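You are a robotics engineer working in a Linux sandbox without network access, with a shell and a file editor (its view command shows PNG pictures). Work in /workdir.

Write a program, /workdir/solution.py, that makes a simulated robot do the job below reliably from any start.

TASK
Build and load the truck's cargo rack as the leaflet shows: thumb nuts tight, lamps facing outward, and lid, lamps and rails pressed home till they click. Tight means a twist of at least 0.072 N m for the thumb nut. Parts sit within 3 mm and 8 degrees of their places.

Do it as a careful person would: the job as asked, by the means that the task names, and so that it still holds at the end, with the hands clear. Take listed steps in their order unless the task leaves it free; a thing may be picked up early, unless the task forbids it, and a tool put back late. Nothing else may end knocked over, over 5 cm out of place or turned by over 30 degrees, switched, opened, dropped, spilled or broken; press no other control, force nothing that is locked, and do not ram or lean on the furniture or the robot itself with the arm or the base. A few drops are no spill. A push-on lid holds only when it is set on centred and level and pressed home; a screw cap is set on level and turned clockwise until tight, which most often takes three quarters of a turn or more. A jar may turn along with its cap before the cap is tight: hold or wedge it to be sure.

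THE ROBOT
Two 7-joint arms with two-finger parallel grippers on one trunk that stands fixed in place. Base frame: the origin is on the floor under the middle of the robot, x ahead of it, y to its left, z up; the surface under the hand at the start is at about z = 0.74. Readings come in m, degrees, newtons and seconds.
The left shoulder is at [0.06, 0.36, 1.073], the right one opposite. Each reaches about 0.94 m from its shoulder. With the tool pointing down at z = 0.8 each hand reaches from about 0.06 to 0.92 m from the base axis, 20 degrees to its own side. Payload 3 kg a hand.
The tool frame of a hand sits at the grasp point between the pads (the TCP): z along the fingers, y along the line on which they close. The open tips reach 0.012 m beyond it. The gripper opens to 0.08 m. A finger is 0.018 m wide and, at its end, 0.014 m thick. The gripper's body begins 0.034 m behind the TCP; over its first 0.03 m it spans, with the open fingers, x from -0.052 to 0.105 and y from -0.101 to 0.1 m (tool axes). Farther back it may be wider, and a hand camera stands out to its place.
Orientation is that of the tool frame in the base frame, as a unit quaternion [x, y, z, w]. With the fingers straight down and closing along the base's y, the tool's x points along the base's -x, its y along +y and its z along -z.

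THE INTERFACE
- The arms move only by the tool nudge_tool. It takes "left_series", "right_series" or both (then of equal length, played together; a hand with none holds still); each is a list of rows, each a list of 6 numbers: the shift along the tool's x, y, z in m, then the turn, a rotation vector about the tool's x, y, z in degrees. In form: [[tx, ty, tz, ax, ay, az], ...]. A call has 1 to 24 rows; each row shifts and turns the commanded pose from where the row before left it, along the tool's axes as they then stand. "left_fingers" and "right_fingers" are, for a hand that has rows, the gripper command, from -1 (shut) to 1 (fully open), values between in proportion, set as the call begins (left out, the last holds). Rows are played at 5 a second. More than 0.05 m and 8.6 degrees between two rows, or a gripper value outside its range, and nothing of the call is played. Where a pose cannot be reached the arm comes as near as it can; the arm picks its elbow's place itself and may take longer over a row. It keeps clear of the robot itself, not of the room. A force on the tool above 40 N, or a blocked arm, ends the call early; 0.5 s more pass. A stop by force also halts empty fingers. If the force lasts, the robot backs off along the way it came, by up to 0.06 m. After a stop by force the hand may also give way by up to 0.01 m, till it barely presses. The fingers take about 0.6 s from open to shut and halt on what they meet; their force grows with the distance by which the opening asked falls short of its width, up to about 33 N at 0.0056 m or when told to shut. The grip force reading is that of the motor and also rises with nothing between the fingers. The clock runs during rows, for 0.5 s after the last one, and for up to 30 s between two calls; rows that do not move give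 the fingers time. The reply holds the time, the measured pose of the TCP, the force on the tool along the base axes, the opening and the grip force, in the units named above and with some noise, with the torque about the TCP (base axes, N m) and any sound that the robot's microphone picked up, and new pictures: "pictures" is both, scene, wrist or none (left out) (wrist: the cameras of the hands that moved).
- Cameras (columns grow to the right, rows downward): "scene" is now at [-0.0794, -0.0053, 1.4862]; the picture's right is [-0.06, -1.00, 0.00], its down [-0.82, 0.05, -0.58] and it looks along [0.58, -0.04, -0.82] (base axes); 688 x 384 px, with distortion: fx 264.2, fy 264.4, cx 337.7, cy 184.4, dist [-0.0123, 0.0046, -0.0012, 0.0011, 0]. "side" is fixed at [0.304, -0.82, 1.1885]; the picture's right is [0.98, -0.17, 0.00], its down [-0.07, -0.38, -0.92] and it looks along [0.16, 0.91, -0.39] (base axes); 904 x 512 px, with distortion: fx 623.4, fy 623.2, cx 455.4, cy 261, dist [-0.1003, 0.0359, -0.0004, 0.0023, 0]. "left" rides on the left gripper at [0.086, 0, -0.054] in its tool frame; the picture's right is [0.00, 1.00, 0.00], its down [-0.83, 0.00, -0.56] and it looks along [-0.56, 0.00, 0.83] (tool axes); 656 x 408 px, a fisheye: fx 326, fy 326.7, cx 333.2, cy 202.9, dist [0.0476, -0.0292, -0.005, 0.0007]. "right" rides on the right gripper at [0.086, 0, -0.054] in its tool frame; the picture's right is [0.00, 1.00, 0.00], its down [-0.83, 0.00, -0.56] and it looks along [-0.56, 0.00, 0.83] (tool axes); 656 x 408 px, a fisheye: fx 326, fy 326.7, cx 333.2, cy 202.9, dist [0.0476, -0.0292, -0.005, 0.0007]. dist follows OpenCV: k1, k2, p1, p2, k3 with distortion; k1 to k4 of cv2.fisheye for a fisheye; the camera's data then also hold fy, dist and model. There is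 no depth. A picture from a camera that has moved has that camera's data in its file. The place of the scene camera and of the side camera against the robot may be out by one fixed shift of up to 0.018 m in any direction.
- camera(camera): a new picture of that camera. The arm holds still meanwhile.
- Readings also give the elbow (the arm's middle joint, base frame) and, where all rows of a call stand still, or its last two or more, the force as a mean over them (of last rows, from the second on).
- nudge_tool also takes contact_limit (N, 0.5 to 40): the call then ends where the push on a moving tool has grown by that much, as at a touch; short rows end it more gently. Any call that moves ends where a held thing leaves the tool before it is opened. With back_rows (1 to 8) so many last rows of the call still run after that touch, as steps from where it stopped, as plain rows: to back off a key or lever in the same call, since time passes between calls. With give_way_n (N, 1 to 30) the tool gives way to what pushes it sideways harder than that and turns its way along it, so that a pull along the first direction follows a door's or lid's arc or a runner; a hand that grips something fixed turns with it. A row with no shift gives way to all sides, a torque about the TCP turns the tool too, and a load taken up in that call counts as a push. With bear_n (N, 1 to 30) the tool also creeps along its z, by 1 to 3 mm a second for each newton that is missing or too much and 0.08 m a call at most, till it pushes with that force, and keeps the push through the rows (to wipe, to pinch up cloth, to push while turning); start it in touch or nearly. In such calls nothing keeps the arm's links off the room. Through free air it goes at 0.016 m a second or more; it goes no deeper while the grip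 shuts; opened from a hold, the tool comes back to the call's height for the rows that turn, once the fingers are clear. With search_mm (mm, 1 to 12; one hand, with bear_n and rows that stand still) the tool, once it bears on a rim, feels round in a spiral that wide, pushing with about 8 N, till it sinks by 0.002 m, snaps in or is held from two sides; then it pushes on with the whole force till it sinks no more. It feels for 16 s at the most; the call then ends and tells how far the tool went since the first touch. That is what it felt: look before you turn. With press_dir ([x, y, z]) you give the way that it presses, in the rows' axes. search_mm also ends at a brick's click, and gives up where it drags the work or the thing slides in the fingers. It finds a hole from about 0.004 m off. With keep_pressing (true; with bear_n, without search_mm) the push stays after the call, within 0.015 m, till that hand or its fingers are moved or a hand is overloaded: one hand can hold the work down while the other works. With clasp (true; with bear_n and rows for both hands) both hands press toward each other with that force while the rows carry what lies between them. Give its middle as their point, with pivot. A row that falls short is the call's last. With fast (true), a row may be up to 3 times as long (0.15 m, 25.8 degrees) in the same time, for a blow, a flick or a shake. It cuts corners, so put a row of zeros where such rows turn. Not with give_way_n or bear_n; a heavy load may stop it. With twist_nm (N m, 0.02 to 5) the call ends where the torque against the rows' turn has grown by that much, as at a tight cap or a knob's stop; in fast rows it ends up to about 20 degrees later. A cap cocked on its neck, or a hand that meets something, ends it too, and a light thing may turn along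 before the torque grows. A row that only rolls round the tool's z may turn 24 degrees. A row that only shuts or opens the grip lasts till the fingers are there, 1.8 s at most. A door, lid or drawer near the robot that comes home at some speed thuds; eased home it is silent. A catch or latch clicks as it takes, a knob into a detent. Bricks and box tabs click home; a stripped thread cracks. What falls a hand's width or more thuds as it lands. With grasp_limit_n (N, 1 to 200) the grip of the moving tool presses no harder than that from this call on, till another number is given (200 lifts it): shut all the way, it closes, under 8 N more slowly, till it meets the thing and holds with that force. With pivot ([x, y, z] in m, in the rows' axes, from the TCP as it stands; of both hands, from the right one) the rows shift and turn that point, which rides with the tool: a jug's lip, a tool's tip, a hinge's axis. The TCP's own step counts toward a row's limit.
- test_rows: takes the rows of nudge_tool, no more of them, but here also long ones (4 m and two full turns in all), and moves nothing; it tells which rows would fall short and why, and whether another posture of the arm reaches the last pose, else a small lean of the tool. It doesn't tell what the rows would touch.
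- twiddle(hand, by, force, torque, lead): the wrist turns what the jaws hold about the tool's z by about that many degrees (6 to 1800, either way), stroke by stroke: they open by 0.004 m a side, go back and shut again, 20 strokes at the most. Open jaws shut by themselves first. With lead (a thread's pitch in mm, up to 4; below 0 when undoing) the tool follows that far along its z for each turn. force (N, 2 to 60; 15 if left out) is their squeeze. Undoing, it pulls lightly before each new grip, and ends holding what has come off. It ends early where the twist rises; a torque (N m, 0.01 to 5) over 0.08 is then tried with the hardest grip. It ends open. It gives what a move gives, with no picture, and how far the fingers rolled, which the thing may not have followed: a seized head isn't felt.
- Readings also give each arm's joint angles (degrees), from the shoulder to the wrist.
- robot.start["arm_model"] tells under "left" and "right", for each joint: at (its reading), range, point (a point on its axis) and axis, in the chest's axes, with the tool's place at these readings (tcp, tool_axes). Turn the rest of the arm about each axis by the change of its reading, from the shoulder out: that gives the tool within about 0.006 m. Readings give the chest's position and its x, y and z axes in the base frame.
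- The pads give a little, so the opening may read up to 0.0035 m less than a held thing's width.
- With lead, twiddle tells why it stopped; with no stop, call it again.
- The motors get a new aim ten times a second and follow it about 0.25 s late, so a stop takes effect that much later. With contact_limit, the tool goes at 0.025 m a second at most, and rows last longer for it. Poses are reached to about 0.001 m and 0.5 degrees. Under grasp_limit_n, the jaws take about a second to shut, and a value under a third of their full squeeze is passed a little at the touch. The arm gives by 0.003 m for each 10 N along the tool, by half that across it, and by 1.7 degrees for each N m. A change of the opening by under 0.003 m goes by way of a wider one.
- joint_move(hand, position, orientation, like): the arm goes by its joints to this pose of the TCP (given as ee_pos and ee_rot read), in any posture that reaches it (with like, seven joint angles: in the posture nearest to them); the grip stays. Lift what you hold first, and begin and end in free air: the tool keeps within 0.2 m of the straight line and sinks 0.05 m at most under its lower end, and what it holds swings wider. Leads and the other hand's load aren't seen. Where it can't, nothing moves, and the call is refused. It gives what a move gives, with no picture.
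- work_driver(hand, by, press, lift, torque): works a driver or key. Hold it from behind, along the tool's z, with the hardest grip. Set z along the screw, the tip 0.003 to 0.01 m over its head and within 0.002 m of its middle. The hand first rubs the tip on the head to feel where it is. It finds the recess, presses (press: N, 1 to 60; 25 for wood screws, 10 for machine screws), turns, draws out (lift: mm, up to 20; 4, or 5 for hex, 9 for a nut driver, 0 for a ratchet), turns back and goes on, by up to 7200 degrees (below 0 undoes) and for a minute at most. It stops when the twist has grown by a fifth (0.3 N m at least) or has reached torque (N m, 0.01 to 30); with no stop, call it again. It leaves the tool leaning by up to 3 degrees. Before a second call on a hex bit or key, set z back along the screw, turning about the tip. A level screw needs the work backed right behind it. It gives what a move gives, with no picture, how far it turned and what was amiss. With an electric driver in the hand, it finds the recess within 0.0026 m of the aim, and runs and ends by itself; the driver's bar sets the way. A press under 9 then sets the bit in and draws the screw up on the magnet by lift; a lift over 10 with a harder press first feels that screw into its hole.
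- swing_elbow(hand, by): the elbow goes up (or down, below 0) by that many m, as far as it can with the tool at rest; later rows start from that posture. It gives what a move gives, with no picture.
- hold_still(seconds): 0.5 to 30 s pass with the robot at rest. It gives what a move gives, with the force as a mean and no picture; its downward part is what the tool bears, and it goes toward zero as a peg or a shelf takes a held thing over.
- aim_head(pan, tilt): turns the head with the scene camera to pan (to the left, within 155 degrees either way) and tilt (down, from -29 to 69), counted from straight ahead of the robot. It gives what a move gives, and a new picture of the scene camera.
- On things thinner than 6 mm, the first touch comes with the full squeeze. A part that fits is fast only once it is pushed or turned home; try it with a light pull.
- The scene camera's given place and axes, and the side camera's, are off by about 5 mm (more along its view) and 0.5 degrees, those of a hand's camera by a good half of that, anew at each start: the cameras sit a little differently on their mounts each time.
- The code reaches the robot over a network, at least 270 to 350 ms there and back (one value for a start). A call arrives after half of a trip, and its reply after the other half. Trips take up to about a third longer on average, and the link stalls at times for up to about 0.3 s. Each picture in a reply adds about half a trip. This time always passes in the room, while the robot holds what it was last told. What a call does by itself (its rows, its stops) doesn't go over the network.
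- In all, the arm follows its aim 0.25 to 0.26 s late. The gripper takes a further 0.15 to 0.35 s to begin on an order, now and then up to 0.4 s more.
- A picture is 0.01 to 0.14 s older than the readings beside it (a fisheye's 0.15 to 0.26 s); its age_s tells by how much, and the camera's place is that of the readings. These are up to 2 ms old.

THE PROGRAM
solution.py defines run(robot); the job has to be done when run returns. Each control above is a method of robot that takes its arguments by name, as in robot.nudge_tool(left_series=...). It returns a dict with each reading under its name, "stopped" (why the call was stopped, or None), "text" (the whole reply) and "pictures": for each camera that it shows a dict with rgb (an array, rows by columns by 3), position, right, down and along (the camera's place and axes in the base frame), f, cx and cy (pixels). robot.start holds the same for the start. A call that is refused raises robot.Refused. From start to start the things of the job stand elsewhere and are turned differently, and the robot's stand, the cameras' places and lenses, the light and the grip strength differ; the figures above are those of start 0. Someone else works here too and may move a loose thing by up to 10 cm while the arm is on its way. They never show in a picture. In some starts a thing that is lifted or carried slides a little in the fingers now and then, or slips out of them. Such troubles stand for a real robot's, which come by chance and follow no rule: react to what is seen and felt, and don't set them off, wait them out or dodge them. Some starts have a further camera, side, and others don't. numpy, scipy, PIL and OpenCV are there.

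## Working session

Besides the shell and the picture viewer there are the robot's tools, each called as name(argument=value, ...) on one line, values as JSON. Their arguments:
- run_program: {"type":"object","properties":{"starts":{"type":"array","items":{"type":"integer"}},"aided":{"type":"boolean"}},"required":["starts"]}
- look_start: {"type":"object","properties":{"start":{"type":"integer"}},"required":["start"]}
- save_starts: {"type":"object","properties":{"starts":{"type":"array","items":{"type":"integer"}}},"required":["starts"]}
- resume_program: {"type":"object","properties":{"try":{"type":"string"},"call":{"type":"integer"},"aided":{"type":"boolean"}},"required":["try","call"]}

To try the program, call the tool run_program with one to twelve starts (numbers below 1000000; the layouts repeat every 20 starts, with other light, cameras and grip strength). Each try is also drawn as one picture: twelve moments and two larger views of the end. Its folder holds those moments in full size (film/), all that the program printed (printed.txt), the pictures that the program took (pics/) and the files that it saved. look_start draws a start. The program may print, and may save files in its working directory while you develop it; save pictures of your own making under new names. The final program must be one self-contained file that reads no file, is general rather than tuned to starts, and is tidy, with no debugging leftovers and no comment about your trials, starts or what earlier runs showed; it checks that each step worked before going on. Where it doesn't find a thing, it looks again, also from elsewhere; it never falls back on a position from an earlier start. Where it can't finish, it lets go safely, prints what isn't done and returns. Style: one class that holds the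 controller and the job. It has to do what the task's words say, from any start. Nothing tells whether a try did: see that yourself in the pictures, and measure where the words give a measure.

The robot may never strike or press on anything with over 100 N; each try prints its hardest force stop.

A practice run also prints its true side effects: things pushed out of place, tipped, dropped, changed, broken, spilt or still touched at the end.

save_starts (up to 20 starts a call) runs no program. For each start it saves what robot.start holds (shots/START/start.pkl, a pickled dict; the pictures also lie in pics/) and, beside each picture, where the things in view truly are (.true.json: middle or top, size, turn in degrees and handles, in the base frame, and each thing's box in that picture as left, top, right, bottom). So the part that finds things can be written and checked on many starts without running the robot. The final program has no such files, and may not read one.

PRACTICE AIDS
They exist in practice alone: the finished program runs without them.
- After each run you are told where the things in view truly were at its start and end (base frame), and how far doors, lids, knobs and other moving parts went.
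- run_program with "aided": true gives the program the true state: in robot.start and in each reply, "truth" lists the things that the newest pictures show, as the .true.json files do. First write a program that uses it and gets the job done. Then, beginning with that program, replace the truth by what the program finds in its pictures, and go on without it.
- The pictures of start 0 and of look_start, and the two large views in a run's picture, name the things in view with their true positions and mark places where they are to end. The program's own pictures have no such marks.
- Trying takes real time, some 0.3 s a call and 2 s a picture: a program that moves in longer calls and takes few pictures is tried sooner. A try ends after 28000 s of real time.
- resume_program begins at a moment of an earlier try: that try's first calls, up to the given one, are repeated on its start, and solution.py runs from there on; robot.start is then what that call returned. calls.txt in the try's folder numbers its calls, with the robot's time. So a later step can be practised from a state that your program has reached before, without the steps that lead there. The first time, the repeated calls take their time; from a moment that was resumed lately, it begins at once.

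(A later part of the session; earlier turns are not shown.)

```bash
cd /workdir/dev; sed -n 1,330p p5.py
```

```text
# ---------------------------------------------------------------- the job

TRAVEL = 0.125          # height of the TCP over the table on the way
GIVE = 0.37 * MM        # how far the arm yields to each newton
THREAD = 4.3 * MM       # how far a nut goes down its stud
LEAD = 0.8 * MM / 360   # for each degree
FIRM_TWIST = 0.14
CLASH = 30              # the effort of a pose in which the hand touches something
TRIES = 6


class Setback(Exception):
    """A step hasn't gone as it should."""


class RackBuilder:
    def __init__(self, robot):
        self.robot = robot
        self.reading = dict(robot.start)
        self.hands = [Bag(name=name, side=side, shoulder=np.array([0.06, 0.36 * side, 1.073]), parked=False,
                          pressed=False, camera=Bag(pose=MOUNT), wood=np.array([130, 110, 85], np.float32))
                      for name, side in (('left', 1), ('right', -1))]
        for hand in self.hands:
            hand.aim = self.tool(hand)
        self.table = 0.74
        self.deck = None
        self.scene = []
        self.boards = np.zeros((0, 3))
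        self.spots = []
        self.clicks = 0
        self.done = set()

    # ------------------------------------------------------------ moving

    def tool(self, hand):
        pose = frame(self.reading[hand.name + '_ee_pos'])
        pose[:3, :3] = Rotation.from_quat(self.reading[hand.name + '_ee_rot']).as_matrix()
        return pose

    def width(self, hand):
        return self.reading[hand.name + '_gripper_width']

    def support(self, hand):
        return self.reading[hand.name + '_ft_force'][2]

    def play(self, series, **options):
        """Plays the rows of one or both hands, and keeps track of the poses that they are told and of clicks."""
        try:
            reply = self.robot.nudge_tool(**{hand.name + '_series': rows for hand, rows in series}, **options)
        except self.robot.Refused as refusal:
            raise Setback('a move was refused: %s' % refusal)
        self.reading.update(reply)
        heard = str(reply.get('heard', ''))
        self.clicks += heard.count('snap') - heard.count('pop')
        for hand, rows in series:
            hand.parked = False
            for row in rows:
                hand.aim = hand.aim @ twist(row * ROW_UNITS)
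            miss = untwist(inv(hand.aim) @ self.tool(hand))
            hand.astray = norm(miss[:3]) > 0.008 or norm(miss[3:]) > 4 * DEG
            if reply['stopped']:
                hand.aim = self.tool(hand)
            elif 'bear_n' in options:
                hand.aim = raised(self.tool(hand), -GIVE * max(self.support(hand), 0))
            elif np.any(rows):
                hand.aim = hand.aim @ twist(miss * (1 if hand.astray or hand.pressed else 0.25))
            hand.pressed = 'bear_n' in options or hand.pressed and not np.any(rows)
        return reply

    def nudge(self, hand, rows, opening=None, **options):
        if opening is not None:
            options[hand.name + '_fingers'] = float(np.clip(opening / 0.04 - 1, -1, 1))
        return self.play([(hand, rows)], **options)

    def move(self, hand, *goals, opening=None, look=False):
        """Goes through the goals in straight lines; with look, returns a view from the last one."""
        calls = [[]]
        for start, goal in zip([hand.aim, *goals], goals):
            rows = eased(hand, start, goal)
            if len(calls[-1]) + len(rows) > 22:
                calls.append([])
            calls[-1] += rows
        for rows in calls:
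            last = look and rows is calls[-1]
            long = (norm(np.reshape(rows, (-1, 2, 3)), axis=2) > [0.048, 8.4]).any()
            reply = self.nudge(hand, rows + STILL * 2 * last, opening, fast=bool(long),
                               pictures='wrist' if last else 'none')
            if reply['stopped'] or hand.astray:
                raise Setback(reply['stopped'] or 'the hand fell short of its goal')
        return view_of(reply, hand) if look else None

    def feel(self, hand, goal, limit):
        """Goes slowly to the goal; tells whether the hand met that force on the way."""
        count = int(np.clip(norm(goal[:3, 3] - hand.aim[:3, 3]) / 0.005, 1, 23)) + 1
        rows = rows_of(between(hand, hand.aim, goal, np.linspace(0, 1, count + 1)))
        return bool(self.nudge(hand, rows, contact_limit=limit)['stopped'])

    def push(self, hand, force, way):
        """Sinks by about so much till it bears with that force, giving way to the sides."""
        for _ in range(3):
            reply = self.nudge(hand, STILL * min(10 + int(way / 0.003), 24), bear_n=force, give_way_n=1,
                               press_dir=(-hand.aim[2, :3]).tolist())
            if reply['stopped'] or self.support(hand) > 0.45 * force:
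                return

    def aloft(self, tool):
        return raised(tool, max(0, self.table + TRAVEL - tool[2, 3]))

    def travel(self, hand, goal, **options):
        """With the other hand away, goes up, over the things and clear of the leaflets, and down to the goal."""
        for other in self.hands:
            if other is not hand:
                self.park(other)
        return self.cross(hand, goal, **options)

    def cross(self, hand, goal, **options):
        start, end = self.aloft(hand.aim), self.aloft(goal)
        boxes = hand_boxes(0, 0.08)
        routes = [[start, end]] + [[start, frame((-back, 0, 0)) @ start, frame((-back, 0, 0)) @ end, end]
                                   for back in (0.06, 0.12)]
        route = max(routes, key=lambda route: min(
            clearance(pose, boxes, self.boards) for a, b in zip(route, route[1:])
            for pose in between(hand, a, b, np.linspace(0.1, 0.9, 9))))
        stops = [hand.aim, *route, goal]
        goals = [b for a, b in zip(stops, stops[1:]) if not np.allclose(a, b, atol=2e-3)]
        return self.move(hand, *(goals or [goal]), **options)

    def park(self, hand):
        if not hand.parked:
            self.cross(hand, frame((0.36, 0.48 * hand.side, 1.0)) @ DOWN)
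            hand.parked = True

    # ------------------------------------------------------------ planning

    def obstacles(self, but=None):
        return np.concatenate([self.boards] + [surface(t) for t in self.scene if t is not but and not t.hand])

    def effort(self, hand, tool, boxes, points):
        """What speaks against a pose of a hand; infinite where it won't do."""
        room, reach, lean = tool_yaw(hand, tool)[1], stretch(hand, tool), 180 - tilt(tool)
        if room < 12 + lean / 2 or reach > 0.712 or lean > 68 or lowest(tool, boxes) < self.table + MM:
            return np.inf
        gap = clearance(tool, boxes, points) / MM
        return (max(0, 10 - gap) ** 2 / 10 + CLASH * (gap < 0.3) + max(0, reach - 0.66) * 100 + hand.parked * 0.25
                + max(0, 0.3 - tool[0, 3]) * 20 + ((164 - room) / 120) ** 2 + max(0, -tool[1, 3] * hand.side) * 5)

    def plan(self, part, goals):
        """The best hand and grip to bring a part to one of the goals, which come with a cost of their own."""
        points = self.obstacles(but=part)
        best = Bag(cost=np.inf)
        for grip in sorted(grips(part, self.table), key=lambda grip: grip.cost):
            boxes = [hand_boxes(grip.width, grip.width + more * MM) for more in (10, 4)]
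            for hand in self.hands:
                pick = grip.cost + self.effort(hand, part.pose @ grip.pose, boxes[0], points)
                for goal, cost in goals:
                    if pick + cost < best.cost:
                        cost += pick + self.effort(hand, goal @ grip.pose, boxes[1], points)
                        if cost < best.cost:
                            best = Bag(hand=hand, grip=grip, goal=goal, cost=cost)
        return best

    def sweep(self, point, opening):
        """The hand that can turn best over a point, and the longest run of headings that are free to it."""
        boxes, points = hand_boxes(opening, opening), self.obstacles()
        points = points[norm(points[:, :2] - point[:2], axis=1) > 12 * MM]
        options = []
        for hand in self.hands:
            yaws = easy_yaw(hand, point) + np.arange(-132, 133, 12)
            costs = np.array([self.effort(hand, frame(point, yaw) @ DOWN, boxes, points) for yaw in yaws])
            runs, count = ndimage.label(costs < 12)
            options += [(costs[runs == k].min() - (runs == k).sum() / 2, hand, yaws[runs == k])
                        for k in range(1, count + 1)]
        return min(options, key=lambda option: option[0], default=(0, None, []))[1:]

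    # ------------------------------------------------------------ looking

    def survey(self):
        """Pictures of the whole table from both hands, taken from above the leaflets."""
        views = []
        for x, y in ((0.52, 0.115), (0.68, 0.115), (0.36, 0.115), (0.36, -0.115), (0.52, -0.115), (0.68, -0.115)):
            ways = [(hand, hand.aim, frame((x, y + 0.215 * hand.side, 1.04)) @ DOWN @ frame(pitch=15 if x < 0.6 else 10))
                    for hand in self.hands]
            count = max(len(eased(*way)) for way in ways) + 2
            reply = self.play([(way[0], eased(*way, count) + STILL * 2) for way in ways], fast=True, pictures='wrist',
                              left_fingers=1, right_fingers=1)
            views += [view_of(reply, hand) for hand in self.hands]
        return views

    def look_round(self, point):
        """Close pictures of a place from three sides."""
        point = np.r_[max(point[0], 0.24), point[1], self.table + TRAVEL]
        hand, yaws = self.sweep(point, 0.08)
        return [self.travel(hand, frame(point, yaw) @ DOWN, opening=0.08, look=True)
                for yaw in (np.linspace(yaws[0], yaws[-1], 7)[[1, 3, 5]] if hand else [])]

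    def standing(self, sort, tries, views, scene):
        """Things of a kind that stand upright as they are laid out, best first."""
        return discover(sort, tries, views, scene, TABLE + [0, 0, self.table + sort.levels[0]], sort.rests[0],
                        spread((5, 5, 1), (0, 0, 15)))

    def calibrate(self, views):
        """Finds how each camera sits on its hand, from the pads and the deck, and the table's height."""
        pairs = []
        for hand in self.hands:
            own = [view for view in views if view.hand is hand]
            mean = Bag(**{**vars(own[0]), 'image': np.mean([view.image for view in own], 0)})
            pairs.append((mean, mean.fingers[0]))
            results = []
            for shift in np.mgrid[-3:4:6, -5:6:5, -6:7:6].reshape(3, -1).T:
                hand.camera.pose = MOUNT @ frame(shift * MM)
                share = fit(pairs[-1:], [(hand.camera, spread(4, 0))], [], (12, 8, 5, 3, 2))
                results.append((share, hand.camera.pose))
            hand.camera.pose = max(results, key=lambda result: result[0])[1]
        found = self.standing(PLATFORM, 4, views, [])
        if not found or found[0].score < 0.3:
            raise Setback('the deck is not in sight')
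        self.deck = found[0]
        fit(pairs * 3 + [(view, self.deck) for view in views],
            [(self.deck, spread((10, 10, 3), (0, 0, 5)))] + [(hand.camera, spread(4, 0.4)) for hand in self.hands],
            [], (8, 6, 4, 3, 2, 2))
        self.table = self.deck.pose[2, 3]
        self.scene = [self.deck]

    def take_stock(self):
        """Finds the deck, the leaflets and the parts as they are laid out."""
        views = self.survey()
        self.calibrate(views)
        self.boards = leaflets(views, self.table)
        for sort in KINDS.values():
            count = sum(step[0] is sort for step in STEPS)
            for part in self.standing(sort, count + 6, views, self.scene)[:count]:
                level = min(self.table + sort.levels, key=lambda z: abs(z - part.pose[2, 3]))
                part.pose = raised(part.pose, level - part.pose[2, 3])
                note('found', sort.name, part.score, part.pose[:3, 3], heading(part.pose))
                self.scene.append(part)
                if len(sort.levels) == 1 and level == self.table:
                    self.spots.append(part.pose[:3, 3])

    def take_stock_again(self):
        """Looks over the table anew, and searches for each loose part that isn't where it was."""
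        views = self.survey()
        try:
            self.follow_deck(best_views(views, self.deck, 4))
        except Setback:
            for deck in self.standing(PLATFORM, 4, views, [])[:1]:
                deck.pose = raised(deck.pose, self.table - deck.pose[2, 3])
                self.deck.pose = deck.pose @ frame(yaw=180 * (deck.pose[:3, 0] @ self.deck.pose[:3, 0] < 0))
            self.follow_deck(best_views(views, self.deck, 4))
        for part in [t for t in self.scene[1:] if t.step is None]:
            pose = part.pose
            score = settle(part, [pose], best_views(views, part, 4), self.scene, spread((2, 2, 0), (0, 0, 5)), 5)
            note('known', part.kind.name, score)
            if score < 0.3 or part.doubtful:
                self.forget(part)
        for sort in KINDS.values():
            for _ in range(sum(step[0] is sort for step in STEPS) - sum(t.kind is sort for t in self.scene)):
                self.search(sort, views)

    def forget(self, part):
        self.scene = [t for t in self.scene if t is not part]
        self.done.discard(part.step)

    def vacant(self, sort):
        """The first step for that kind that has no part yet."""
        return min(k for k, step in enumerate(STEPS) if step[0] is sort and all(t.step != k for t in self.scene))

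    def guesses(self, sort, views, tries):
        """Where and how a missing part may lie, on the table, on the deck or in its place; best first."""
        ground = TABLE + [0, 0, self.table]
        ground[over_deck(self.deck, ground), 2] += TOP * MM
        limits = spread(5, (8, 8, 12 * bool(sort.period)))
        found = [part for rest in sort.rests for part in discover(sort, tries, views, self.scene, ground, rest, limits)]
        goal = self.deck.pose @ STEPS[self.vacant(sort)][1]
        part = new_thing(sort, goal)
        part.score = settle(part, [goal, raised(goal, 5 * MM)], best_views(views, part, 4), self.scene,
                            spread((1, 1, 3), 2), 6)
        return best_first(found + [part])

    def examine(self, sort, point):
        """Works out from close by whether a missing part is about there and how it lies, and enters it."""
        found = [part for part in self.guesses(sort, self.look_round(point), 3)
                 if norm(middle_of(part)[:2] - point[:2]) < 0.06]
        note('examine', sort.name, *[np.r_[t.score, middle_of(t) * 1000, t.pose[2, :3]] for t in found[:3]])
        if not found or found[0].score < 0.33:
            return None
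        part, step = found[0], self.vacant(sort)
        part.examined = True
        self.scene.append(part)
        if is_at(part, self.deck.pose @ STEPS[step][1]):
            self.mount(part, step, STEPS[step][1])
        else:
            bed(part, self.table)
        return part

    def search(self, sort, views):
        tried = []
        for guess in self.guesses(sort, views, 4):
            point = middle_of(guess)
            if guess.score > 0.2 and len(tried) < 3 and all(norm(point - other) > 0.03 for other in tried):
                note('guess', sort.name, guess.score, point, guess.pose[2, :3])
                tried.append(point)
                if self.examine(sort, point):
                    return

    def follow_deck(self, views, wide=False):
        """The deck stands loose: measures where it is now, and moves what is on it along."""
        deck, before = self.deck, self.deck.pose
        pairs, limits = [(view, deck) for view in views], spread((2, 2, 0.1), (0.02, 0.02, 1))
        results = [(fit(pairs, [(deck, limits)], self.scene, (8, 5, 3, 2, 2)), deck.pose)]
        if views and (wide or results[0][0] < 0.42):
            pivot = views[0].tool[:3, 3] if len(views) == 1 else before[:3, 3]
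            for shift in np.array([(0, 0, 0), (7, 0, 0), (-7, 0, 0), (0, 7, 0), (0, -7, 0)]) * MM:
                for yaw in range(-16, 17, 4):
                    deck.pose = frame(pivot + shift, yaw) @ frame(-pivot) @ before
                    results.append((fit(pairs, [(deck, 3 * limits)], self.scene, (14, 10, 6, 3, 2)), deck.pose))
        share, deck.pose = max(results, key=lambda result: result[0])
        note('deck', share, untwist(inv(before) @ deck.pose) / spread(1, 1))
        if share < 0.33:
            deck.pose = before
            raise Setback('the deck is not where it was')
        for part in self.scene[1:]:
            if part.step is not None:
                part.pose = deck.pose @ part.place

    def sight(self, part, view):
        """Measures where a loose part lies from close by."""
        before, turn = part.pose, bool(part.kind.period)
        limits = spread((3, 3, 0), (0, 0, 8 * turn)) if tilt(before) < 1 else spread(0.7, 0.5)
```

```bash
cd /workdir/dev; sed -n 331,600p p5.py
```

```text
        score = settle(part, [before], [view], self.scene, limits, 8)
        if score < 0.45 and not part.examined:
            starts = [before @ frame((x * MM, y * MM, 0), yaw * turn)
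                      for x, y, yaw in np.mgrid[-5:6:5, -5:6:5, -12:13:12].reshape(3, -1).T]
            score = settle(part, [part.pose] + starts, [view], self.scene, limits, 8)
        note('look', score, untwist(inv(before) @ part.pose) / spread(1, 1))
        if score < (0.25 if part.examined else 0.36):
            raise Setback('the %s is not where it was' % part.kind.name)

    def sight_held(self, part, view):
        """Measures how a part sits between the pads: as it was gripped, or slid down."""
        before, turn = part.pose, bool(part.kind.period)
        score = settle(part, [before], [view], self.scene, spread((0.5, 0.5, 0.3), (0.4, 0.4, 0.6 * turn)), 4)
        firm, down = part.pose, -view.tool[2, :3]
        shifts = [down * z for z in (2, 4, 6, 8, 10)]
        if score < 0.25:
            shifts += [down * z + [x, 0, 0] for x in (-9, -6, -3, 3, 6, 9) for z in (0, 4)]
        slid = settle(part, [frame(shift * MM) @ before for shift in shifts], [view], self.scene,
                      spread((0.6, 0.6, 2), (1, 1, turn)), 5)
        moved = middle_of(part) - apply(before, part.model.middle)
        note('held', score, untwist(firm @ inv(before)) / spread(1, 1), slid, moved / MM)
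        if slid < score + 0.07 or (moved @ down < 2 * MM and score > 0.25):
            part.pose = firm
        if max(score, slid) < 0.15:
            raise Setback('the %s sits badly in the fingers' % part.kind.name)

    def agreement(self, part, views):
        """How well the pictures show a mounted part in its place."""
        pose = part.pose
        score = settle(part, [pose], views, self.scene, spread((0.5, 0.5, 2), (0.2, 0.2, 2)), 6)
        note('check', score, untwist(inv(pose) @ part.pose) / spread(1, 1), part.kind.name)
        part.pose = pose
        return score

    def verify(self, part, views):
        """Makes sure that a part sits in its place, from more sides where the first pictures leave doubt."""
        if self.agreement(part, views) < 0.25:
            views = self.look_round(middle_of(part))
            self.follow_deck(views)
            if self.agreement(part, views) < 0.15:
                self.forget(part)
                raise Setback('the %s is not in its place' % part.kind.name)

    # ------------------------------------------------------------ handling

    def pick(self, part, way):
        hand, grip = way.hand, way.grip
        part.doubtful = True
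        note('PART', part.kind.name, hand.name, way.cost, part.pose[:3, 3], np.r_[tilt(part.pose), 180 - tilt(part.pose @ grip.pose), 180 - tilt(way.goal @ grip.pose)])
        self.sight(part, self.travel(hand, self.aloft(part.pose @ grip.pose), opening=grip.width + 10 * MM, look=True))
        tool = part.pose @ grip.pose
        self.move(hand, raised(tool, max(self.table + 0.075 - tool[2, 3], 0.015)))
        if self.feel(hand, tool, 3) and self.tool(hand)[2, 3] > tool[2, 3] + 2.5 * MM:
            raise Setback('the fingers met something above the %s' % part.kind.name)
        self.nudge(hand, STILL * 2, 0)
        slip = inv(self.tool(hand)) @ tool
        note('grip', (self.width(hand) - grip.width) / MM, untwist(slip) / spread(1, 1))
        if abs(self.width(hand) + 0.7 * MM - grip.width) > 2.5 * MM:
            raise Setback('the fingers did not get the %s' % part.kind.name)
        if over_deck(self.deck, middle_of(part)) and self.feel(hand, raised(tool, 0.015), 2.5):
            raise Setback('the %s is caught on the deck' % part.kind.name)
        part.home, part.grip = part.pose, grip
        part.pose, part.hand = frame(slip[:3, 3] * [1, 0, 1]) @ inv(grip.pose), hand

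    def holds(self, part):
        return abs(self.width(part.hand) + 0.7 * MM - part.grip.width) < 3 * MM

    def let_go(self, part, pose):
        hand, part.hand, part.pose = part.hand, None, pose
        self.nudge(hand, STILL * 2, part.grip.width + 4 * MM)

    def set_down(self, part, goal):
        hand = part.hand
        self.travel(hand, raised(goal @ inv(part.pose), 0.015))
        self.feel(hand, raised(goal @ inv(part.pose), -0.003), 2.5)
        self.let_go(part, goal)
        self.move(hand, self.aloft(hand.aim))

    def set_aside(self, part, limit):
        """Moves a part to a free spot and as far toward upright as a hand can, if that takes no more effort."""
        taken = self.obstacles(but=part)[:, :2]
        spots = [spot for spot in self.spots if norm(taken - spot[:2], axis=1).min() > part.model.radius + 0.015]
        rests = [rest for rest in part.kind.rests if tilt(rest) < max(tilt(part.pose) - 25, 1)]
        way = self.plan(part, [(frame(spot, yaw) @ rest, tilt(rest) / 3)
                               for rest in rests for spot in spots for yaw in range(0, 360, 30)])
        if way.cost >= limit:
            return False
        self.pick(part, way)
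        self.set_down(part, way.goal)
        self.forget(part)
        if not self.examine(part.kind, middle_of(part)):
            raise Setback('the %s is not where it was set down' % part.kind.name)
        return True

    def mount(self, part, step, place):
        part.pose, part.step, part.place, part.doubtful = self.deck.pose @ place, step, place, False

    def insert(self, part, place):
        """Brings a held part down into its place on the deck, and presses it in if it is to click."""
        hand, sort, clicks = part.hand, part.kind, self.clicks
        entry = sort.entry - 5 * MM * np.isclose(place[2, 3], 27 * MM)

        def seat(x=0, y=0):
            return self.deck.pose @ frame((x * MM, y * MM, 0)) @ place @ inv(part.pose)

        def height():
            note('at', untwist(inv(seat()) @ self.tool(hand)) / spread(1, 1), self.clicks - clicks)
            if not self.holds(part):
                raise Setback('the %s has left the fingers' % sort.name)
            return self.tool(hand)[2, 3] - seat()[2, 3]

        view = self.travel(hand, raised(seat(), entry + 0.014), look=True)
        for shift in ((0, 0), (0, 0), (1.5, 0), (-1.5, 0), (0, 1.5), (0, -1.5)):
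            self.follow_deck([view])
            self.sight_held(part, view)
            self.move(hand, raised(seat(*shift), entry + 0.004))
            self.push(hand, 6, entry)
            for force in (16, 26):
                stuck = self.clicks <= clicks if sort.click else 5.5 * MM < height() < entry - 3 * MM
                if stuck:
                    self.push(hand, force, 0)
            if height() < entry - 3 * MM or self.clicks > clicks:
                return
            view = self.move(hand, raised(seat(), entry + 0.014), look=True)
        raise Setback('the %s does not go into its place' % sort.name)

    def choose(self, sort, place):
        """The loose part of a kind to take next, and the way to bring it to a place. One that stands close to
        the places goes first, before it is hemmed in. One that can't be brought as it lies is set aside first."""
        def haste(choice):
            places = [(self.deck.pose @ at)[:3, 3] for other, at in STEPS if other is sort]
            return choice[1].cost + 200 * min(0.08, norm(places - choice[0].pose[:3, 3], axis=1).min())

        goals = [(self.deck.pose @ place @ frame(yaw=turn), 0) for turn in range(0, 360, sort.period or 30)]
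        for _ in range(4):
            choices = [(t, self.plan(t, goals)) for t in self.scene if t.kind is sort and t.step is None]
            if not choices:
                raise Setback('no %s is in sight' % sort.name)
            part, way = min(choices, key=haste)
            if tilt(part.pose) > 25 and (way.cost > CLASH or not sort.click):
                if not self.set_aside(part, np.inf):
                    break
            elif way.cost < CLASH or part.examined or not self.set_aside(part, CLASH / 2):
                if way.cost < np.inf:
                    return part, way
                break
        raise Setback('no hand can take the %s as it lies' % sort.name)

    def fetch(self, step):
        """Brings a part of the right kind to the place of a step."""
        part, way = self.choose(*STEPS[step])
        place = inv(self.deck.pose) @ way.goal
        self.pick(part, way)
        self.insert(part, place)
        self.let_go(part, way.goal)
        self.mount(part, step, place)
        view = self.move(way.hand, self.aloft(way.hand.aim), look=True)
        self.follow_deck([view])
        self.verify(part, [view])

    def screw(self, nut):
        """Turns a nut down its stud stroke by stroke, till it resists a measured twist in two grips."""
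        width = nut.kind.holds[0].width
        seat = apply(nut.pose, [0, 0, 17.5 * MM])
        hand, yaws = self.sweep(seat, width + 7 * MM)
        if len(yaws) < 4:
            raise Setback('no hand has room to turn the nut')
        note('sweep', hand.name, yaws[0], yaws[-1])

        def grip_pose(yaw):
            return frame(seat + [0, 0, max(THREAD - rolled * LEAD, 0)], yaw) @ DOWN

        rolled, firm = 0, 0
        self.travel(hand, raised(grip_pose(yaws[-1]), 0.025), opening=width + 7 * MM)
        self.feel(hand, grip_pose(yaws[-1]), 4)
        while firm < 2:
            self.nudge(hand, STILL * 2, 0)
            if abs(self.width(hand) - width) > 3 * MM or rolled > 3600:
                raise Setback('the nut does not tighten')
            step = 3 if firm else 20 if (rolled + np.ptp(yaws)) * LEAD < THREAD else 7
            turn = min(np.ptp(yaws), 24 * step)
            stopped = self.nudge(hand, roll(turn, step), twist_nm=0.1, **BEAR)['stopped']
            tight = stopped and all(self.nudge(hand, roll(24, 2), twist_nm=FIRM_TWIST)['stopped'] for _ in range(2))
            yaw = tool_yaw(hand, hand.aim)[0]
            rolled, firm = rolled + yaws[-1] - yaw, firm + 1 if tight else 0
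            self.nudge(hand, STILL * 2, width + 7 * MM)
            if firm < 2:
                self.nudge(hand, rows_of([hand.aim, grip_pose(yaw)]) + roll(yaw - yaws[-1], 23))
        note('screwed', rolled)
        view = self.move(hand, self.aloft(hand.aim), look=True)
        self.follow_deck([view], wide=True)

    def press(self, part):
        """Presses on top of a mounted part with the shut fingers."""
        top = part.pose @ frame((0, 0, part.model.corners[:, 2].max() + 12 * MM))
        boxes, points = hand_boxes(0, 0), self.obstacles(but=part)
        hand, tool = min(((hand, top @ frame(yaw=yaw) @ DOWN) for hand in self.hands for yaw in range(0, 360, 45)),
                         key=lambda way: self.effort(*way, boxes, points))
        note('press', part.kind.name)
        self.travel(hand, raised(tool, 0.012), opening=0)
        self.push(hand, 25, 0.012)
        self.follow_deck([self.move(hand, self.aloft(hand.aim), look=True)])

    def press_home(self):
        """Each part that clicks has to have been heard to; presses them, newest first, while a click is missing."""
        parts = sorted((t for t in self.scene if t.step is not None and t.kind.click), key=lambda t: -t.step)
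        for part in parts[:1] + parts:
            if self.clicks < len(parts):
                self.press(part)
        if self.clicks < len(parts):
            print('The %s was pressed hard, but no click was heard.' % parts[0].kind.name)
        self.clicks = len(parts)

    def withdraw(self):
        """Sets down what a hand still holds where it came from, lets go, and lifts the hands clear."""
        for hand in self.hands:
            for part in [t for t in self.scene if t.hand is hand]:
                if self.holds(part):
                    self.set_down(part, part.home)
                self.forget(part)
            if not hand.parked:
                self.nudge(hand, STILL * 2, self.width(hand) + 6 * MM)
                self.park(hand)

    # ------------------------------------------------------------ the leaflet

    def carry_out(self, step):
        if all(t.step != step for t in self.scene):
            self.fetch(step)
        for part in self.scene:
            if part.step == step and part.kind.name == 'thumb nut':
                self.screw(part)
        self.press_home()
        self.done.add(step)

    def inspect(self):
        """Looks the finished rack over."""
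        views = self.look_round(self.deck.pose[:3, 3])
        self.follow_deck(views)
        for part in [t for t in self.scene if t.step is not None]:
            self.agreement(part, views)

    def persist(self, action, *arguments):
        """Does something; after a setback, takes the hands back, looks at the table anew and tries again."""
        for attempt in range(TRIES):
            try:
                if attempt:
                    self.withdraw()
                    if self.deck:
                        self.take_stock_again()
                action(*arguments)
                return True
            except Setback as setback:
                print('Setback: %s.' % setback)
                note('SETBACK', setback)
        return False

    def build(self, steps=range(len(STEPS))):
        if self.persist(self.take_stock) and all(self.persist(self.carry_out, step) for step in steps):
            self.persist(self.inspect)
        self.persist(self.withdraw)
        left = [sort.name for step, (sort, _) in enumerate(STEPS) if step not in self.done]
        print('Not done: %s.' % ', '.join(left) if left else 'The rack is built and loaded.')


def run(robot):
    RackBuilder(robot).build()
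```

```bash
cd /workdir/dev; cat p1.py p2.py
```

```text
"""Builds and loads the model truck's cargo rack.

Every thing has a small solid model. The models are matched against the pictures of the hand
cameras to find the things, to measure how a part sits in the fingers, and to check the result.
Poses are 4 x 4 matrices in metres; the models are written in millimetres.
"""
from types import SimpleNamespace as Bag

import cv2
import numpy as np
from numpy.linalg import inv, norm
from scipy import ndimage
from scipy.spatial.transform import Rotation

MM = 0.001
DEG = np.pi / 180


# ---------------------------------------------------------------- poses

def frame(at=(0, 0, 0), yaw=0.0, pitch=0.0, roll=0.0):
    pose = np.eye(4)
    pose[:3, :3] = Rotation.from_euler('ZYX', [yaw, pitch, roll], degrees=True).as_matrix()
    pose[:3, 3] = at
    return pose


def apply(pose, points):
    return np.asarray(points) @ pose[:3, :3].T + pose[:3, 3]


def twist(six):
    pose = frame(six[:3])
    pose[:3, :3] = Rotation.from_rotvec(six[3:]).as_matrix()
    return pose


def untwist(pose):
    return np.r_[pose[:3, 3], Rotation.from_matrix(pose[:3, :3]).as_rotvec()]


def unit(v):
    return v / (norm(v, axis=-1, keepdims=True) + 1e-12)


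def heading(pose):
    return np.arctan2(pose[1, 0], pose[0, 0]) / DEG


def tilt(pose):
    return np.arctan2(norm(pose[2, :2]), pose[2, 2]) / DEG


def raised(pose, by):
    return frame((0, 0, by)) @ pose


def spread(shift, turn):
    """How far a pose may be off along and about its own axes, from mm and degrees."""
    return np.r_[np.ones(3) * shift * MM, np.ones(3) * turn * DEG] + 1e-7


# ---------------------------------------------------------------- solid models

# Colours as multiples of the table's colour, for a face that looks up.
PAINTS = dict(
    wood=(1, 1, 1), grey=(0.55, 0.67, 0.93), black=(0.35, 0.39, 0.48), steel=(1.0, 1.15, 1.4),
    white=(1.45, 1.66, 2.08), tan=(1.2, 1.27, 1.33), orange=(1.45, 0.92, 0.52), brass=(0.97, 0.85, 0.4),
    yellow=(1.15, 1.1, 0.35), lens=(1.4, 1.36, 0.88), red=(1.0, 0.36, 0.41), green=(0.39, 0.76, 0.56),
    blue=(0.35, 0.57, 1.22), teal=(0.3, 0.72, 0.9), gloom=(0.13, 0.42, 0.56), finger=(1.25, 1.5, 1.9),
    rubber=(0.42, 0.48, 0.58))
COLOURS = np.array(list(PAINTS.values()), np.float32)
BLACK = list(PAINTS).index('black')


def rect(w, d, z, r=0.0):
    corners = np.array([[1, 1], [-1, 1], [-1, -1], [1, -1]]) * [w / 2 - r, d / 2 - r]
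    arc = np.linspace(0, 90, 4) * DEG if r else np.zeros(1)
    return np.array([[x + r * np.cos(a + k * np.pi / 2), y + r * np.sin(a + k * np.pi / 2), z]
                     for k, (x, y) in enumerate(corners) for a in arc])


def disc(d, z, n=16):
    a = np.arange(n) * 2 * np.pi / n
    r = d / (1 + np.cos(np.pi / n))
    return np.c_[r * np.cos(a), r * np.sin(a), np.full(n, z)]


def loft(paint, rings, at=(0, 0, 0), lining=None, **turn):
    """A solid through a stack of rings: its triangles, and its edges with the normals beside them.
    The lining is the paint between the last two rings."""
    v = apply(frame(at, **turn), np.array(rings, float)) * MM
    w = np.roll(v, -1, 1)
    n = v.shape[1]
    sides = unit(np.cross(w[:-1] - v[:-1] + w[1:] - v[1:], v[1:] - v[:-1] + w[1:] - w[:-1]))
    ends = unit(np.cross(v[[0, -1]], w[[0, -1]]).sum(1)) * [[-1], [1]]
    faces = np.concatenate([np.tile(ends[0], (1, n, 1)), sides, np.tile(ends[1], (1, n, 1))])
    edges = np.concatenate([np.stack([v, w, faces[:-1], faces[1:]], 2).reshape(-1, 4, 3),
                            np.stack([v[:-1], v[1:], np.roll(sides, 1, 1), sides], 2).reshape(-1, 4, 3)])
    low, high = (np.tile(v[k].mean(0), (n, 1)) for k in (0, -1))
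    tris = np.concatenate([np.stack([v[:-1], w[:-1], w[1:]], 2).reshape(-1, 3, 3),
                           np.stack([v[:-1], w[1:], v[1:]], 2).reshape(-1, 3, 3),
                           np.stack([low, w[0], v[0]], 1), np.stack([high, v[-1], w[-1]], 1)])
    bands = ([paint] * (len(v) - 2) + [lining or paint]) * 2 + [paint, lining or paint]
    return Bag(edges=edges, tris=tris, paint=np.repeat([list(PAINTS).index(name) for name in bands], n))


def block(paint, w, d, z0, z1, at=(0, 0, 0), r=0.0):
    return loft(paint, [rect(w, d, z0, r), rect(w, d, z1, r)], at)


def casket(paint, w, d, z0, z1, r, bevel):
    return loft(paint, [rect(w - 2 * inset, d - 2 * inset, z, r - inset / 2)
                        for inset, z in ((bevel, z0), (0, z0 + bevel), (0, z1 - bevel), (bevel, z1))])


def lathe(paint, profile, at=(0, 0, 0), **turn):
    return loft(paint, [disc(d, z) for d, z in profile], at, **turn)


def plate(paint, profile, thick, at=(0, 0, 0), **turn):
    """A profile in x and z, as thick as given along y."""
    return loft(paint, [[(x, z, y) for x, z in profile] for y in (-thick / 2, thick / 2)], at, roll=90, **turn)


def pocket(paint, size, height, wall, at):
    """A socket with a lead-in: round for one measure, else oblong."""
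    shape = disc if len(size) == 1 else rect
    return loft(paint, [shape(*(s - 2 * inset for s in size), z) for inset, z in
                        ((0, 0), (0, height), (wall - 1, height), (wall, height - 1.5), (wall, 0))], at)


def join(*solids):
    model = Bag(**{k: np.concatenate([getattr(s, k) for s in solids]) for k in ('edges', 'tris', 'paint')})
    model.normals = unit(np.cross(model.tris[:, 1] - model.tris[:, 0], model.tris[:, 2] - model.tris[:, 0]))
    model.crease = (model.edges[:, 2] * model.edges[:, 3]).sum(1) < 0.75
    model.corners = np.unique(model.tris.reshape(-1, 3), axis=0)
    model.middle = (model.corners.min(0) + model.corners.max(0)) / 2
    model.radius = norm(model.corners - model.middle, axis=1).max()
    return model


TOP = 14
STUDS = [(-50, 33), (22, 33)]
CAN_PLACES = dict(blue=(-96, 38), green=(-96, 0), red=(-96, -38))
BOX_PLACE, CHEST_PLACE, BOTTLE_PLACE, EXTINGUISHER_PLACE = (-32, -31), (70, 28), (30, -33), (72, -33)
LAMP_PLACES = [(110, y) for y in (51, 17, -17, -51)]
RAIL_PLACES = [(-6, 70), (-6, -70)]

DECK = join(
    block('grey', 244, 156, 8, TOP, r=9), block('grey', 100, 60, 0, 8),
    *[pocket('grey', (40.9, 22.8), 10, 2.3, (*at, TOP)) for at in CAN_PLACES.values()],
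    pocket('grey', (59.4, 39.2), 5.6, 2.3, (*BOX_PLACE, TOP)),
    pocket('grey', (27.2, 49.3), 5.7, 2.4, (*CHEST_PLACE, TOP)),
    pocket('grey', (31.5,), 8, 2.6, (*BOTTLE_PLACE, TOP)),
    pocket('grey', (19.6,), 11.4, 2.6, (*EXTINGUISHER_PLACE, TOP)),
    *[pocket('grey', (12.6, 12.6), 9.5, 2.7, (*at, TOP)) for at in LAMP_PLACES],
    *[pocket('grey', (12,), 9.5, 2.9, (x + end, y, TOP)) for x, y in RAIL_PLACES for end in (-75, 75)],
    *[lathe('grey', [(11.8, 0), (11.8, 8)], (*at, TOP)) for at in STUDS],
    *[lathe('steel', [(4.9, 8), (4.9, 30), (3.4, 31)], (*at, TOP)) for at in STUDS])
LADDER = join(block('orange', 104.2, 30.1, 0, 5, r=6),
              *[lathe('black', [(6.3, 4), (6.3, 5.05)], (x, 0, 0)) for x in (-36, 36)])
NUT = join(lathe('brass', [(13, 0), (13, 5.7), (21.8, 5.7), (21.8, 16)]), lathe('black', [(5.6, 15), (5.6, 16.05)]))
CANS = {paint: join(
    plate(paint, [(-17.1, 0), (17.1, 0), (17.1, 35.4), (8.4, 39.6), (-17.1, 39.6)], 16.6),
    *[plate(paint, [(-14.5, 39.6), (7, 39.6), (3.8, 46), (-13.1, 46)], 1.8, (0, y, 0)) for y in (-5, 0, 5)],
    lathe('black', [(6.9, 0), (6.9, 3.6)], (12.7, 0, 38.3), pitch=38)) for paint in CAN_PLACES}
BOX = join(loft('teal', [rect(53.6, 33.6, 0, 3.4), rect(53.6, 33.6, 30.2, 3.4),
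                         rect(49, 29, 30.2, 1.7), rect(49, 29, 2, 1.7)], lining='gloom'),
           *[block('white', 1.6, 15, 19.5, 22, (x, 0, 0)) for x in (-27.2, 27.2)])
LID = join(casket('white', 56, 36.2, 7.4, 15, 2.5, 0.7), block('white', 42, 24, 0, 7.4))
CHEST = join(casket('tan', 21.8, 43.6, 0, 21.7, 1.6, 0.8), block('black', 1.4, 16.4, 24.8, 26.2),
             *[block('black', 1.4, 1.4, 21.7, 24.8, (0, y, 0)) for y in (-7.5, 7.5)])
BOTTLE = join(lathe('yellow', [(23, 0), (25.2, 1), (25.2, 31.7), (22, 37), (15.9, 39), (15.9, 47.2),
                               (12.9, 47.2), (12.9, 39)]))
EXTINGUISHER = join(
    lathe('red', [(13.8, 0), (13.8, 15.7)]), lathe('white', [(13.8, 15.7), (13.8, 27)]),
    lathe('red', [(13.8, 27), (13.8, 33.8), (5.3, 40)]), lathe('steel', [(4.6, 40), (4.6, 44.5)]),
    block('black', 9.8, 2.8, 44.5, 46.1, (-1, 0, 0)))
LAMP = join(
    lathe('black', [(12.4, -7), (20.4, -3.7), (20.4, 5.1)], (0, 0, 23.8), pitch=90),
    lathe('steel', [(20.6, 5.1), (20.6, 6.6)], (0, 0, 23.8), pitch=90),
    lathe('lens', [(17.5, 6.6), (17.5, 6.8)], (0, 0, 23.8), pitch=90),
    block('black', 5.7, 5.7, 0, 9), block('black', 9.5, 9.5, 9, 14))
RAIL = join(
    loft('black', [rect(157, 4.5, 27.5), rect(157.4, 6, 28.7), rect(157.4, 6, 35.3), rect(155, 3.5, 36.7)]),
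    block('black', 150, 4.4, 15.3, 18.5), *[block('black', 4.2, 4.4, 18.5, 27.5, (x, 0, 0)) for x in (-25, 25)],
    *[lathe('black', [(5.5, 0), (5.5, 9.8), (6.9, 9.8), (6.9, 27.5)], (x, 0, 0)) for x in (-75, 75)])

MOUNT = frame((0.086, 0, -0.054)) @ frame(pitch=-34.21) @ frame(yaw=90)


def hand_models(width):
    """The pads, and the rest of what a hand's own camera sees of it, in the tool frame."""
    y = width / MM / 2
    pads, rest = [], [block('finger', 46, 200, -90, -34)]
    for turn in (90, -90):
        for solids, paint, span in ((pads, 'rubber', (0, 9.6)), (rest, 'finger', (9.6, 14))):
            solids.append(loft(paint, [rect(17.6, 17, y + k, 2) - [1.8, 0, 0] for k in span], pitch=90, yaw=turn))
        rest.append(plate('finger', [(y + 14, -34), (y + 27, -34), (y + 26, -24), (y + 14, -7), (y + 7.6, -7)],
                          18, yaw=turn))
    return join(*pads), join(*rest)


# ---------------------------------------------------------------- pictures

def features(colour):
    """Two measures of hue that shadows leave alone, and the brightness."""
    log = np.log(np.maximum(colour, 0.03))
    return np.stack([log[..., 0] - log[..., 1], log[..., 2] - log[..., 1], log.mean(-1)], -1)


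def unlike(seen, expected):
    """From 0 for the same features to 1 for quite different ones."""
    off = (seen - expected) ** 2
    slack = 0.06 + 0.22 * norm(expected[..., :2], axis=-1)
    far = (off[..., 0] + off[..., 1]) / slack ** 2 + off[..., 2] / 0.25 ** 2
    return far / (far + 3)


def table_colour(rgb, hand):
    """The colour that the table has, or would have, at each pixel."""
    small = rgb[::4, ::4]
    hue = features(small)
    wooden = (abs(hue[..., 0] - 0.19) < 0.16) & (abs(hue[..., 1] + 0.3) < 0.2) & (hue[..., 2] > 3.7)
    if wooden.mean() > 0.03:
        hand.wood = np.median(small[wooden], 0)
    hue = features(small / hand.wood)
    wooden = ((norm(hue[..., :2], axis=-1) < 0.08) & (abs(hue[..., 2]) < 0.7)).astype(np.float32)
    light, weight = (cv2.GaussianBlur(a, (0, 0), 9) for a in (wooden * hue[..., 2], wooden))
    return np.exp(cv2.resize(light / (weight + 0.02), rgb.shape[1::-1]))[..., None] * hand.wood


def view_of(reply, hand):
    """A hand camera's picture in multiples of the table's colour, with the tool's pose."""
    picture = reply['pictures'][hand.name]
    tool = frame(reply[hand.name + '_ee_pos'])
    axes = np.array([picture[k] for k in ('right', 'down', 'along')]).T
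    tool[:3, :3] = Rotation.from_matrix(axes).as_matrix() @ MOUNT[:3, :3].T
    rgb = cv2.GaussianBlur(picture['rgb'].astype(np.float32) + 4, (0, 0), 0.7)
    return Bag(hand=hand, tool=tool, image=rgb / table_colour(rgb, hand), dist=picture['dist'],
               focal=np.array([picture['f'], picture['fy']]), centre=np.array([picture['cx'], picture['cy']]),
               shadow=1 - 0.45 * np.exp(-((tool[2, 3] - 0.78) / 0.13) ** 2),
               fingers=[Bag(kind=None, model=model, pose=np.eye(4), hand=hand)
                        for model in hand_models(reply[hand.name + '_gripper_width'])])


def eye_pose(view):
    return view.tool @ view.hand.camera.pose


def seen_pose(view, thing):
    """A thing's pose in the camera's frame. The pose of a held thing counts from the tool."""
    return inv(view.hand.camera.pose if thing.hand is view.hand else eye_pose(view)) @ thing.pose


def pixels(view, points):
    r = np.hypot(points[..., 0], points[..., 1]) + 1e-12
    t = np.arctan2(r, points[..., 2])
    bend = np.polyval([*view.dist[::-1], 1], t * t)
    return points[..., :2] * (t * bend / r)[..., None] * view.focal + view.centre


def in_picture(view, uv, rim=4):
    rows, columns = view.image.shape[:2]
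    return ((uv > rim) & (uv < [columns - rim, rows - rim])).all(-1) & (norm(uv - view.centre, axis=-1) < 330)


def sample(image, uv):
    uv = uv.astype(np.float32)
    return cv2.remap(image, uv[..., 0], uv[..., 1], cv2.INTER_LINEAR, borderMode=cv2.BORDER_REPLICATE)


def cast(model, eye, rays):
    """The first face that each unit ray from the eye meets, and how far off (infinite for none)."""
    face, depth = np.zeros(len(rays), int), np.full(len(rays), np.inf)
    front = np.flatnonzero(((eye - model.tris[:, 0]) * model.normals).sum(1) > 1e-6)
    tris = model.tris[front] - eye
    corners = unit(tris)
    middle = unit(corners.sum(1))
    cone = (corners * middle[:, None]).sum(2).min(1) - 1e-6
    t, r = np.nonzero(middle.astype(np.float32) @ rays.T.astype(np.float32) > cone[:, None].astype(np.float32))
    weights = np.einsum('nij,ni->nj', inv(tris)[t], rays[r])
    inside = weights.min(1) > -1e-9
    t, r, far = t[inside], r[inside], 1 / weights[inside].sum(1)
    order = np.argsort(-far)
    face[r[order]], depth[r[order]] = front[t[order]], far[order]
    return face, depth


def trace(view, things, rays, behind=None):
    """The colour and the distance of what each ray of the camera should meet."""
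    colour, depth = np.ones((len(rays), 3), np.float32), np.full(len(rays), np.inf)
    if behind:
        colour, depth = behind[0].copy(), behind[1].copy()
    up = eye_pose(view)[2, :3]
    for thing in things:
        pose, model = seen_pose(view, thing), thing.model
        middle = apply(pose, model.middle)
        near = np.flatnonzero((rays @ middle) ** 2 > middle @ middle - model.radius ** 2)
        if len(near):
            face, far = cast(model, inv(pose)[:3, 3], rays[near] @ pose[:3, :3])
            first = far < depth[near]
            face, near = face[first], near[first]
            shade = 0.72 + 0.28 * np.maximum(model.normals[face] @ (up @ pose[:3, :3]), -0.3)
            if thing.kind and (thing.hand or thing.place is not None):
                shade[model.paint[face] != BLACK] *= view.shadow
            colour[near], depth[near] = COLOURS[model.paint[face]] * shade[:, None], far[first]
    return colour, depth


def outline(model, eye, step):
    """Points along a model's contours and creases, and the directions of these lines."""
    a, b, left, right = model.edges.transpose(1, 0, 2)
    front = [((eye - a) * normal).sum(1) > 0 for normal in (left, right)]
    use = np.flatnonzero((front[0] != front[1]) | (front[0] & model.crease))
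    along = unit(a - b)[use]
    run = np.cumsum(norm(a - b, axis=1)[use])
    marks = np.arange(step / 2, run[-1], max(step, run[-1] / 1500))
    k = np.searchsorted(run, marks)
    return b[use][k] + along[k] * (run[k] - marks)[:, None], along[k]


def find_edges(image, uv, normal, change, reach):
    """How far along each normal the expected change of colour lies, and how strong it is."""
    s = np.arange(-reach - 1.5, reach + 1.51, 0.5)
    line = (sample(image, uv[:, None] + s[None, :, None] * normal[:, None]) * unit(change)[:, None]).sum(2)
    slope = line[:, 2:] - line[:, :-2]
    s, before, here, after = s[2:-2], slope[:, :-2], slope[:, 1:-1], slope[:, 2:]
    merit = np.where((here >= before) & (here > after), here, 0) * np.exp(-(s / reach) ** 2)
    k = np.arange(len(uv)), merit.argmax(1)
    fine = np.clip(0.25 * (before[k] - after[k]) / (before[k] - 2 * here[k] + after[k] - 1e-9), -0.25, 0.25)
    return s[k[1]] + fine, np.where(merit[k] > 0, here[k], 0)


def match(view, thing, scene, reach):
    """Compares a thing's edges with a picture: their shifts, and how poses would change them."""
    pose = seen_pose(view, thing)
    pixel = 1 / view.focal[0]
    points, along = outline(thing.model, inv(pose)[:3, 3], 2.5 * pixel * norm(apply(pose, thing.model.middle)))
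    seen = apply(pose, points)
    across = np.cross(unit(seen), along @ pose[:3, :3].T)
    keep = in_picture(view, pixels(view, seen)) & (norm(across, axis=1) > 0.25)
    points, seen, across = points[keep], seen[keep], unit(across[keep])
    rays = np.concatenate([unit(unit(seen) + k * pixel * across) for k in (-0.8, 0, 0.8)])
    others = [t for t in [*view.fingers, *scene] if t is not thing]
    colour, depth = trace(view, [thing, *others], rays)
    colour, depth = colour.reshape(3, -1, 3), depth.reshape(3, -1)
    change = colour[2] - colour[0]
    keep = (depth[1] > norm(seen, axis=1) - 0.8 * MM) & (norm(change, axis=1) > 0.1)
    if keep.sum() < 4:
        return None
    points, seen, across, change = points[keep], seen[keep], across[keep], change[keep]
    uv = pixels(view, seen)
    motion = np.stack([pixels(view, seen + 1e-5 * axis) - uv for axis in np.eye(3)], 1) / 1e-5
    tangent = np.einsum('ni,nij->nj', np.cross(across, unit(seen)), motion)
    normal = unit(tangent[:, ::-1] * [1, -1])
    normal *= np.sign(np.einsum('ni,nij,nj->n', across, motion, normal))[:, None]
    shift, strength = find_edges(view.image, uv, normal, change, reach)
    slope = np.einsum('nij,nj->ni', motion, normal)
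    own = slope @ pose[:3, :3]
    contrast = norm(change, axis=1)
    worth = np.minimum(contrast / 0.5, 1)
    found = np.minimum(strength / (0.04 + 0.12 * contrast), 1) ** 2 / (1 + (shift / (0.4 * reach)) ** 2)
    return Bag(shift=shift, worth=worth, weight=worth * found,
               by_thing=np.c_[own, np.cross(points, own)], by_camera=-np.c_[slope, np.cross(seen, slope)])


def fit(pairs, free, scene, reaches):
    """Moves the free things and cameras, each within its spread, till the edges of all pairs
    (view, thing) agree with the pictures. Returns the share of the edges that were found."""
    starts = [item.pose for item, _ in free]
    stiff = 1 / np.concatenate([limits for _, limits in free]) ** 2
    for reach in reaches:
        matrix = np.diag(stiff)
        pull = -stiff * np.concatenate([untwist(inv(s) @ item.pose) for s, (item, _) in zip(starts, free)])
        found, sought = 0, 1e-6
        for view, thing in pairs:
            m = match(view, thing, scene, reach)
            if m:
                slopes = np.hstack([m.by_thing * (item is thing) + m.by_camera * (item is view.hand.camera)
                                    for item, _ in free])
                matrix += slopes.T @ (slopes * m.weight[:, None])
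                pull += slopes.T @ (m.weight * m.shift)
                found, sought = found + m.weight.sum(), sought + m.worth.sum()
        for (item, _), step in zip(free, np.linalg.solve(matrix, pull).reshape(-1, 6)):
            item.pose = item.pose @ twist(step)
    return found / sought
```

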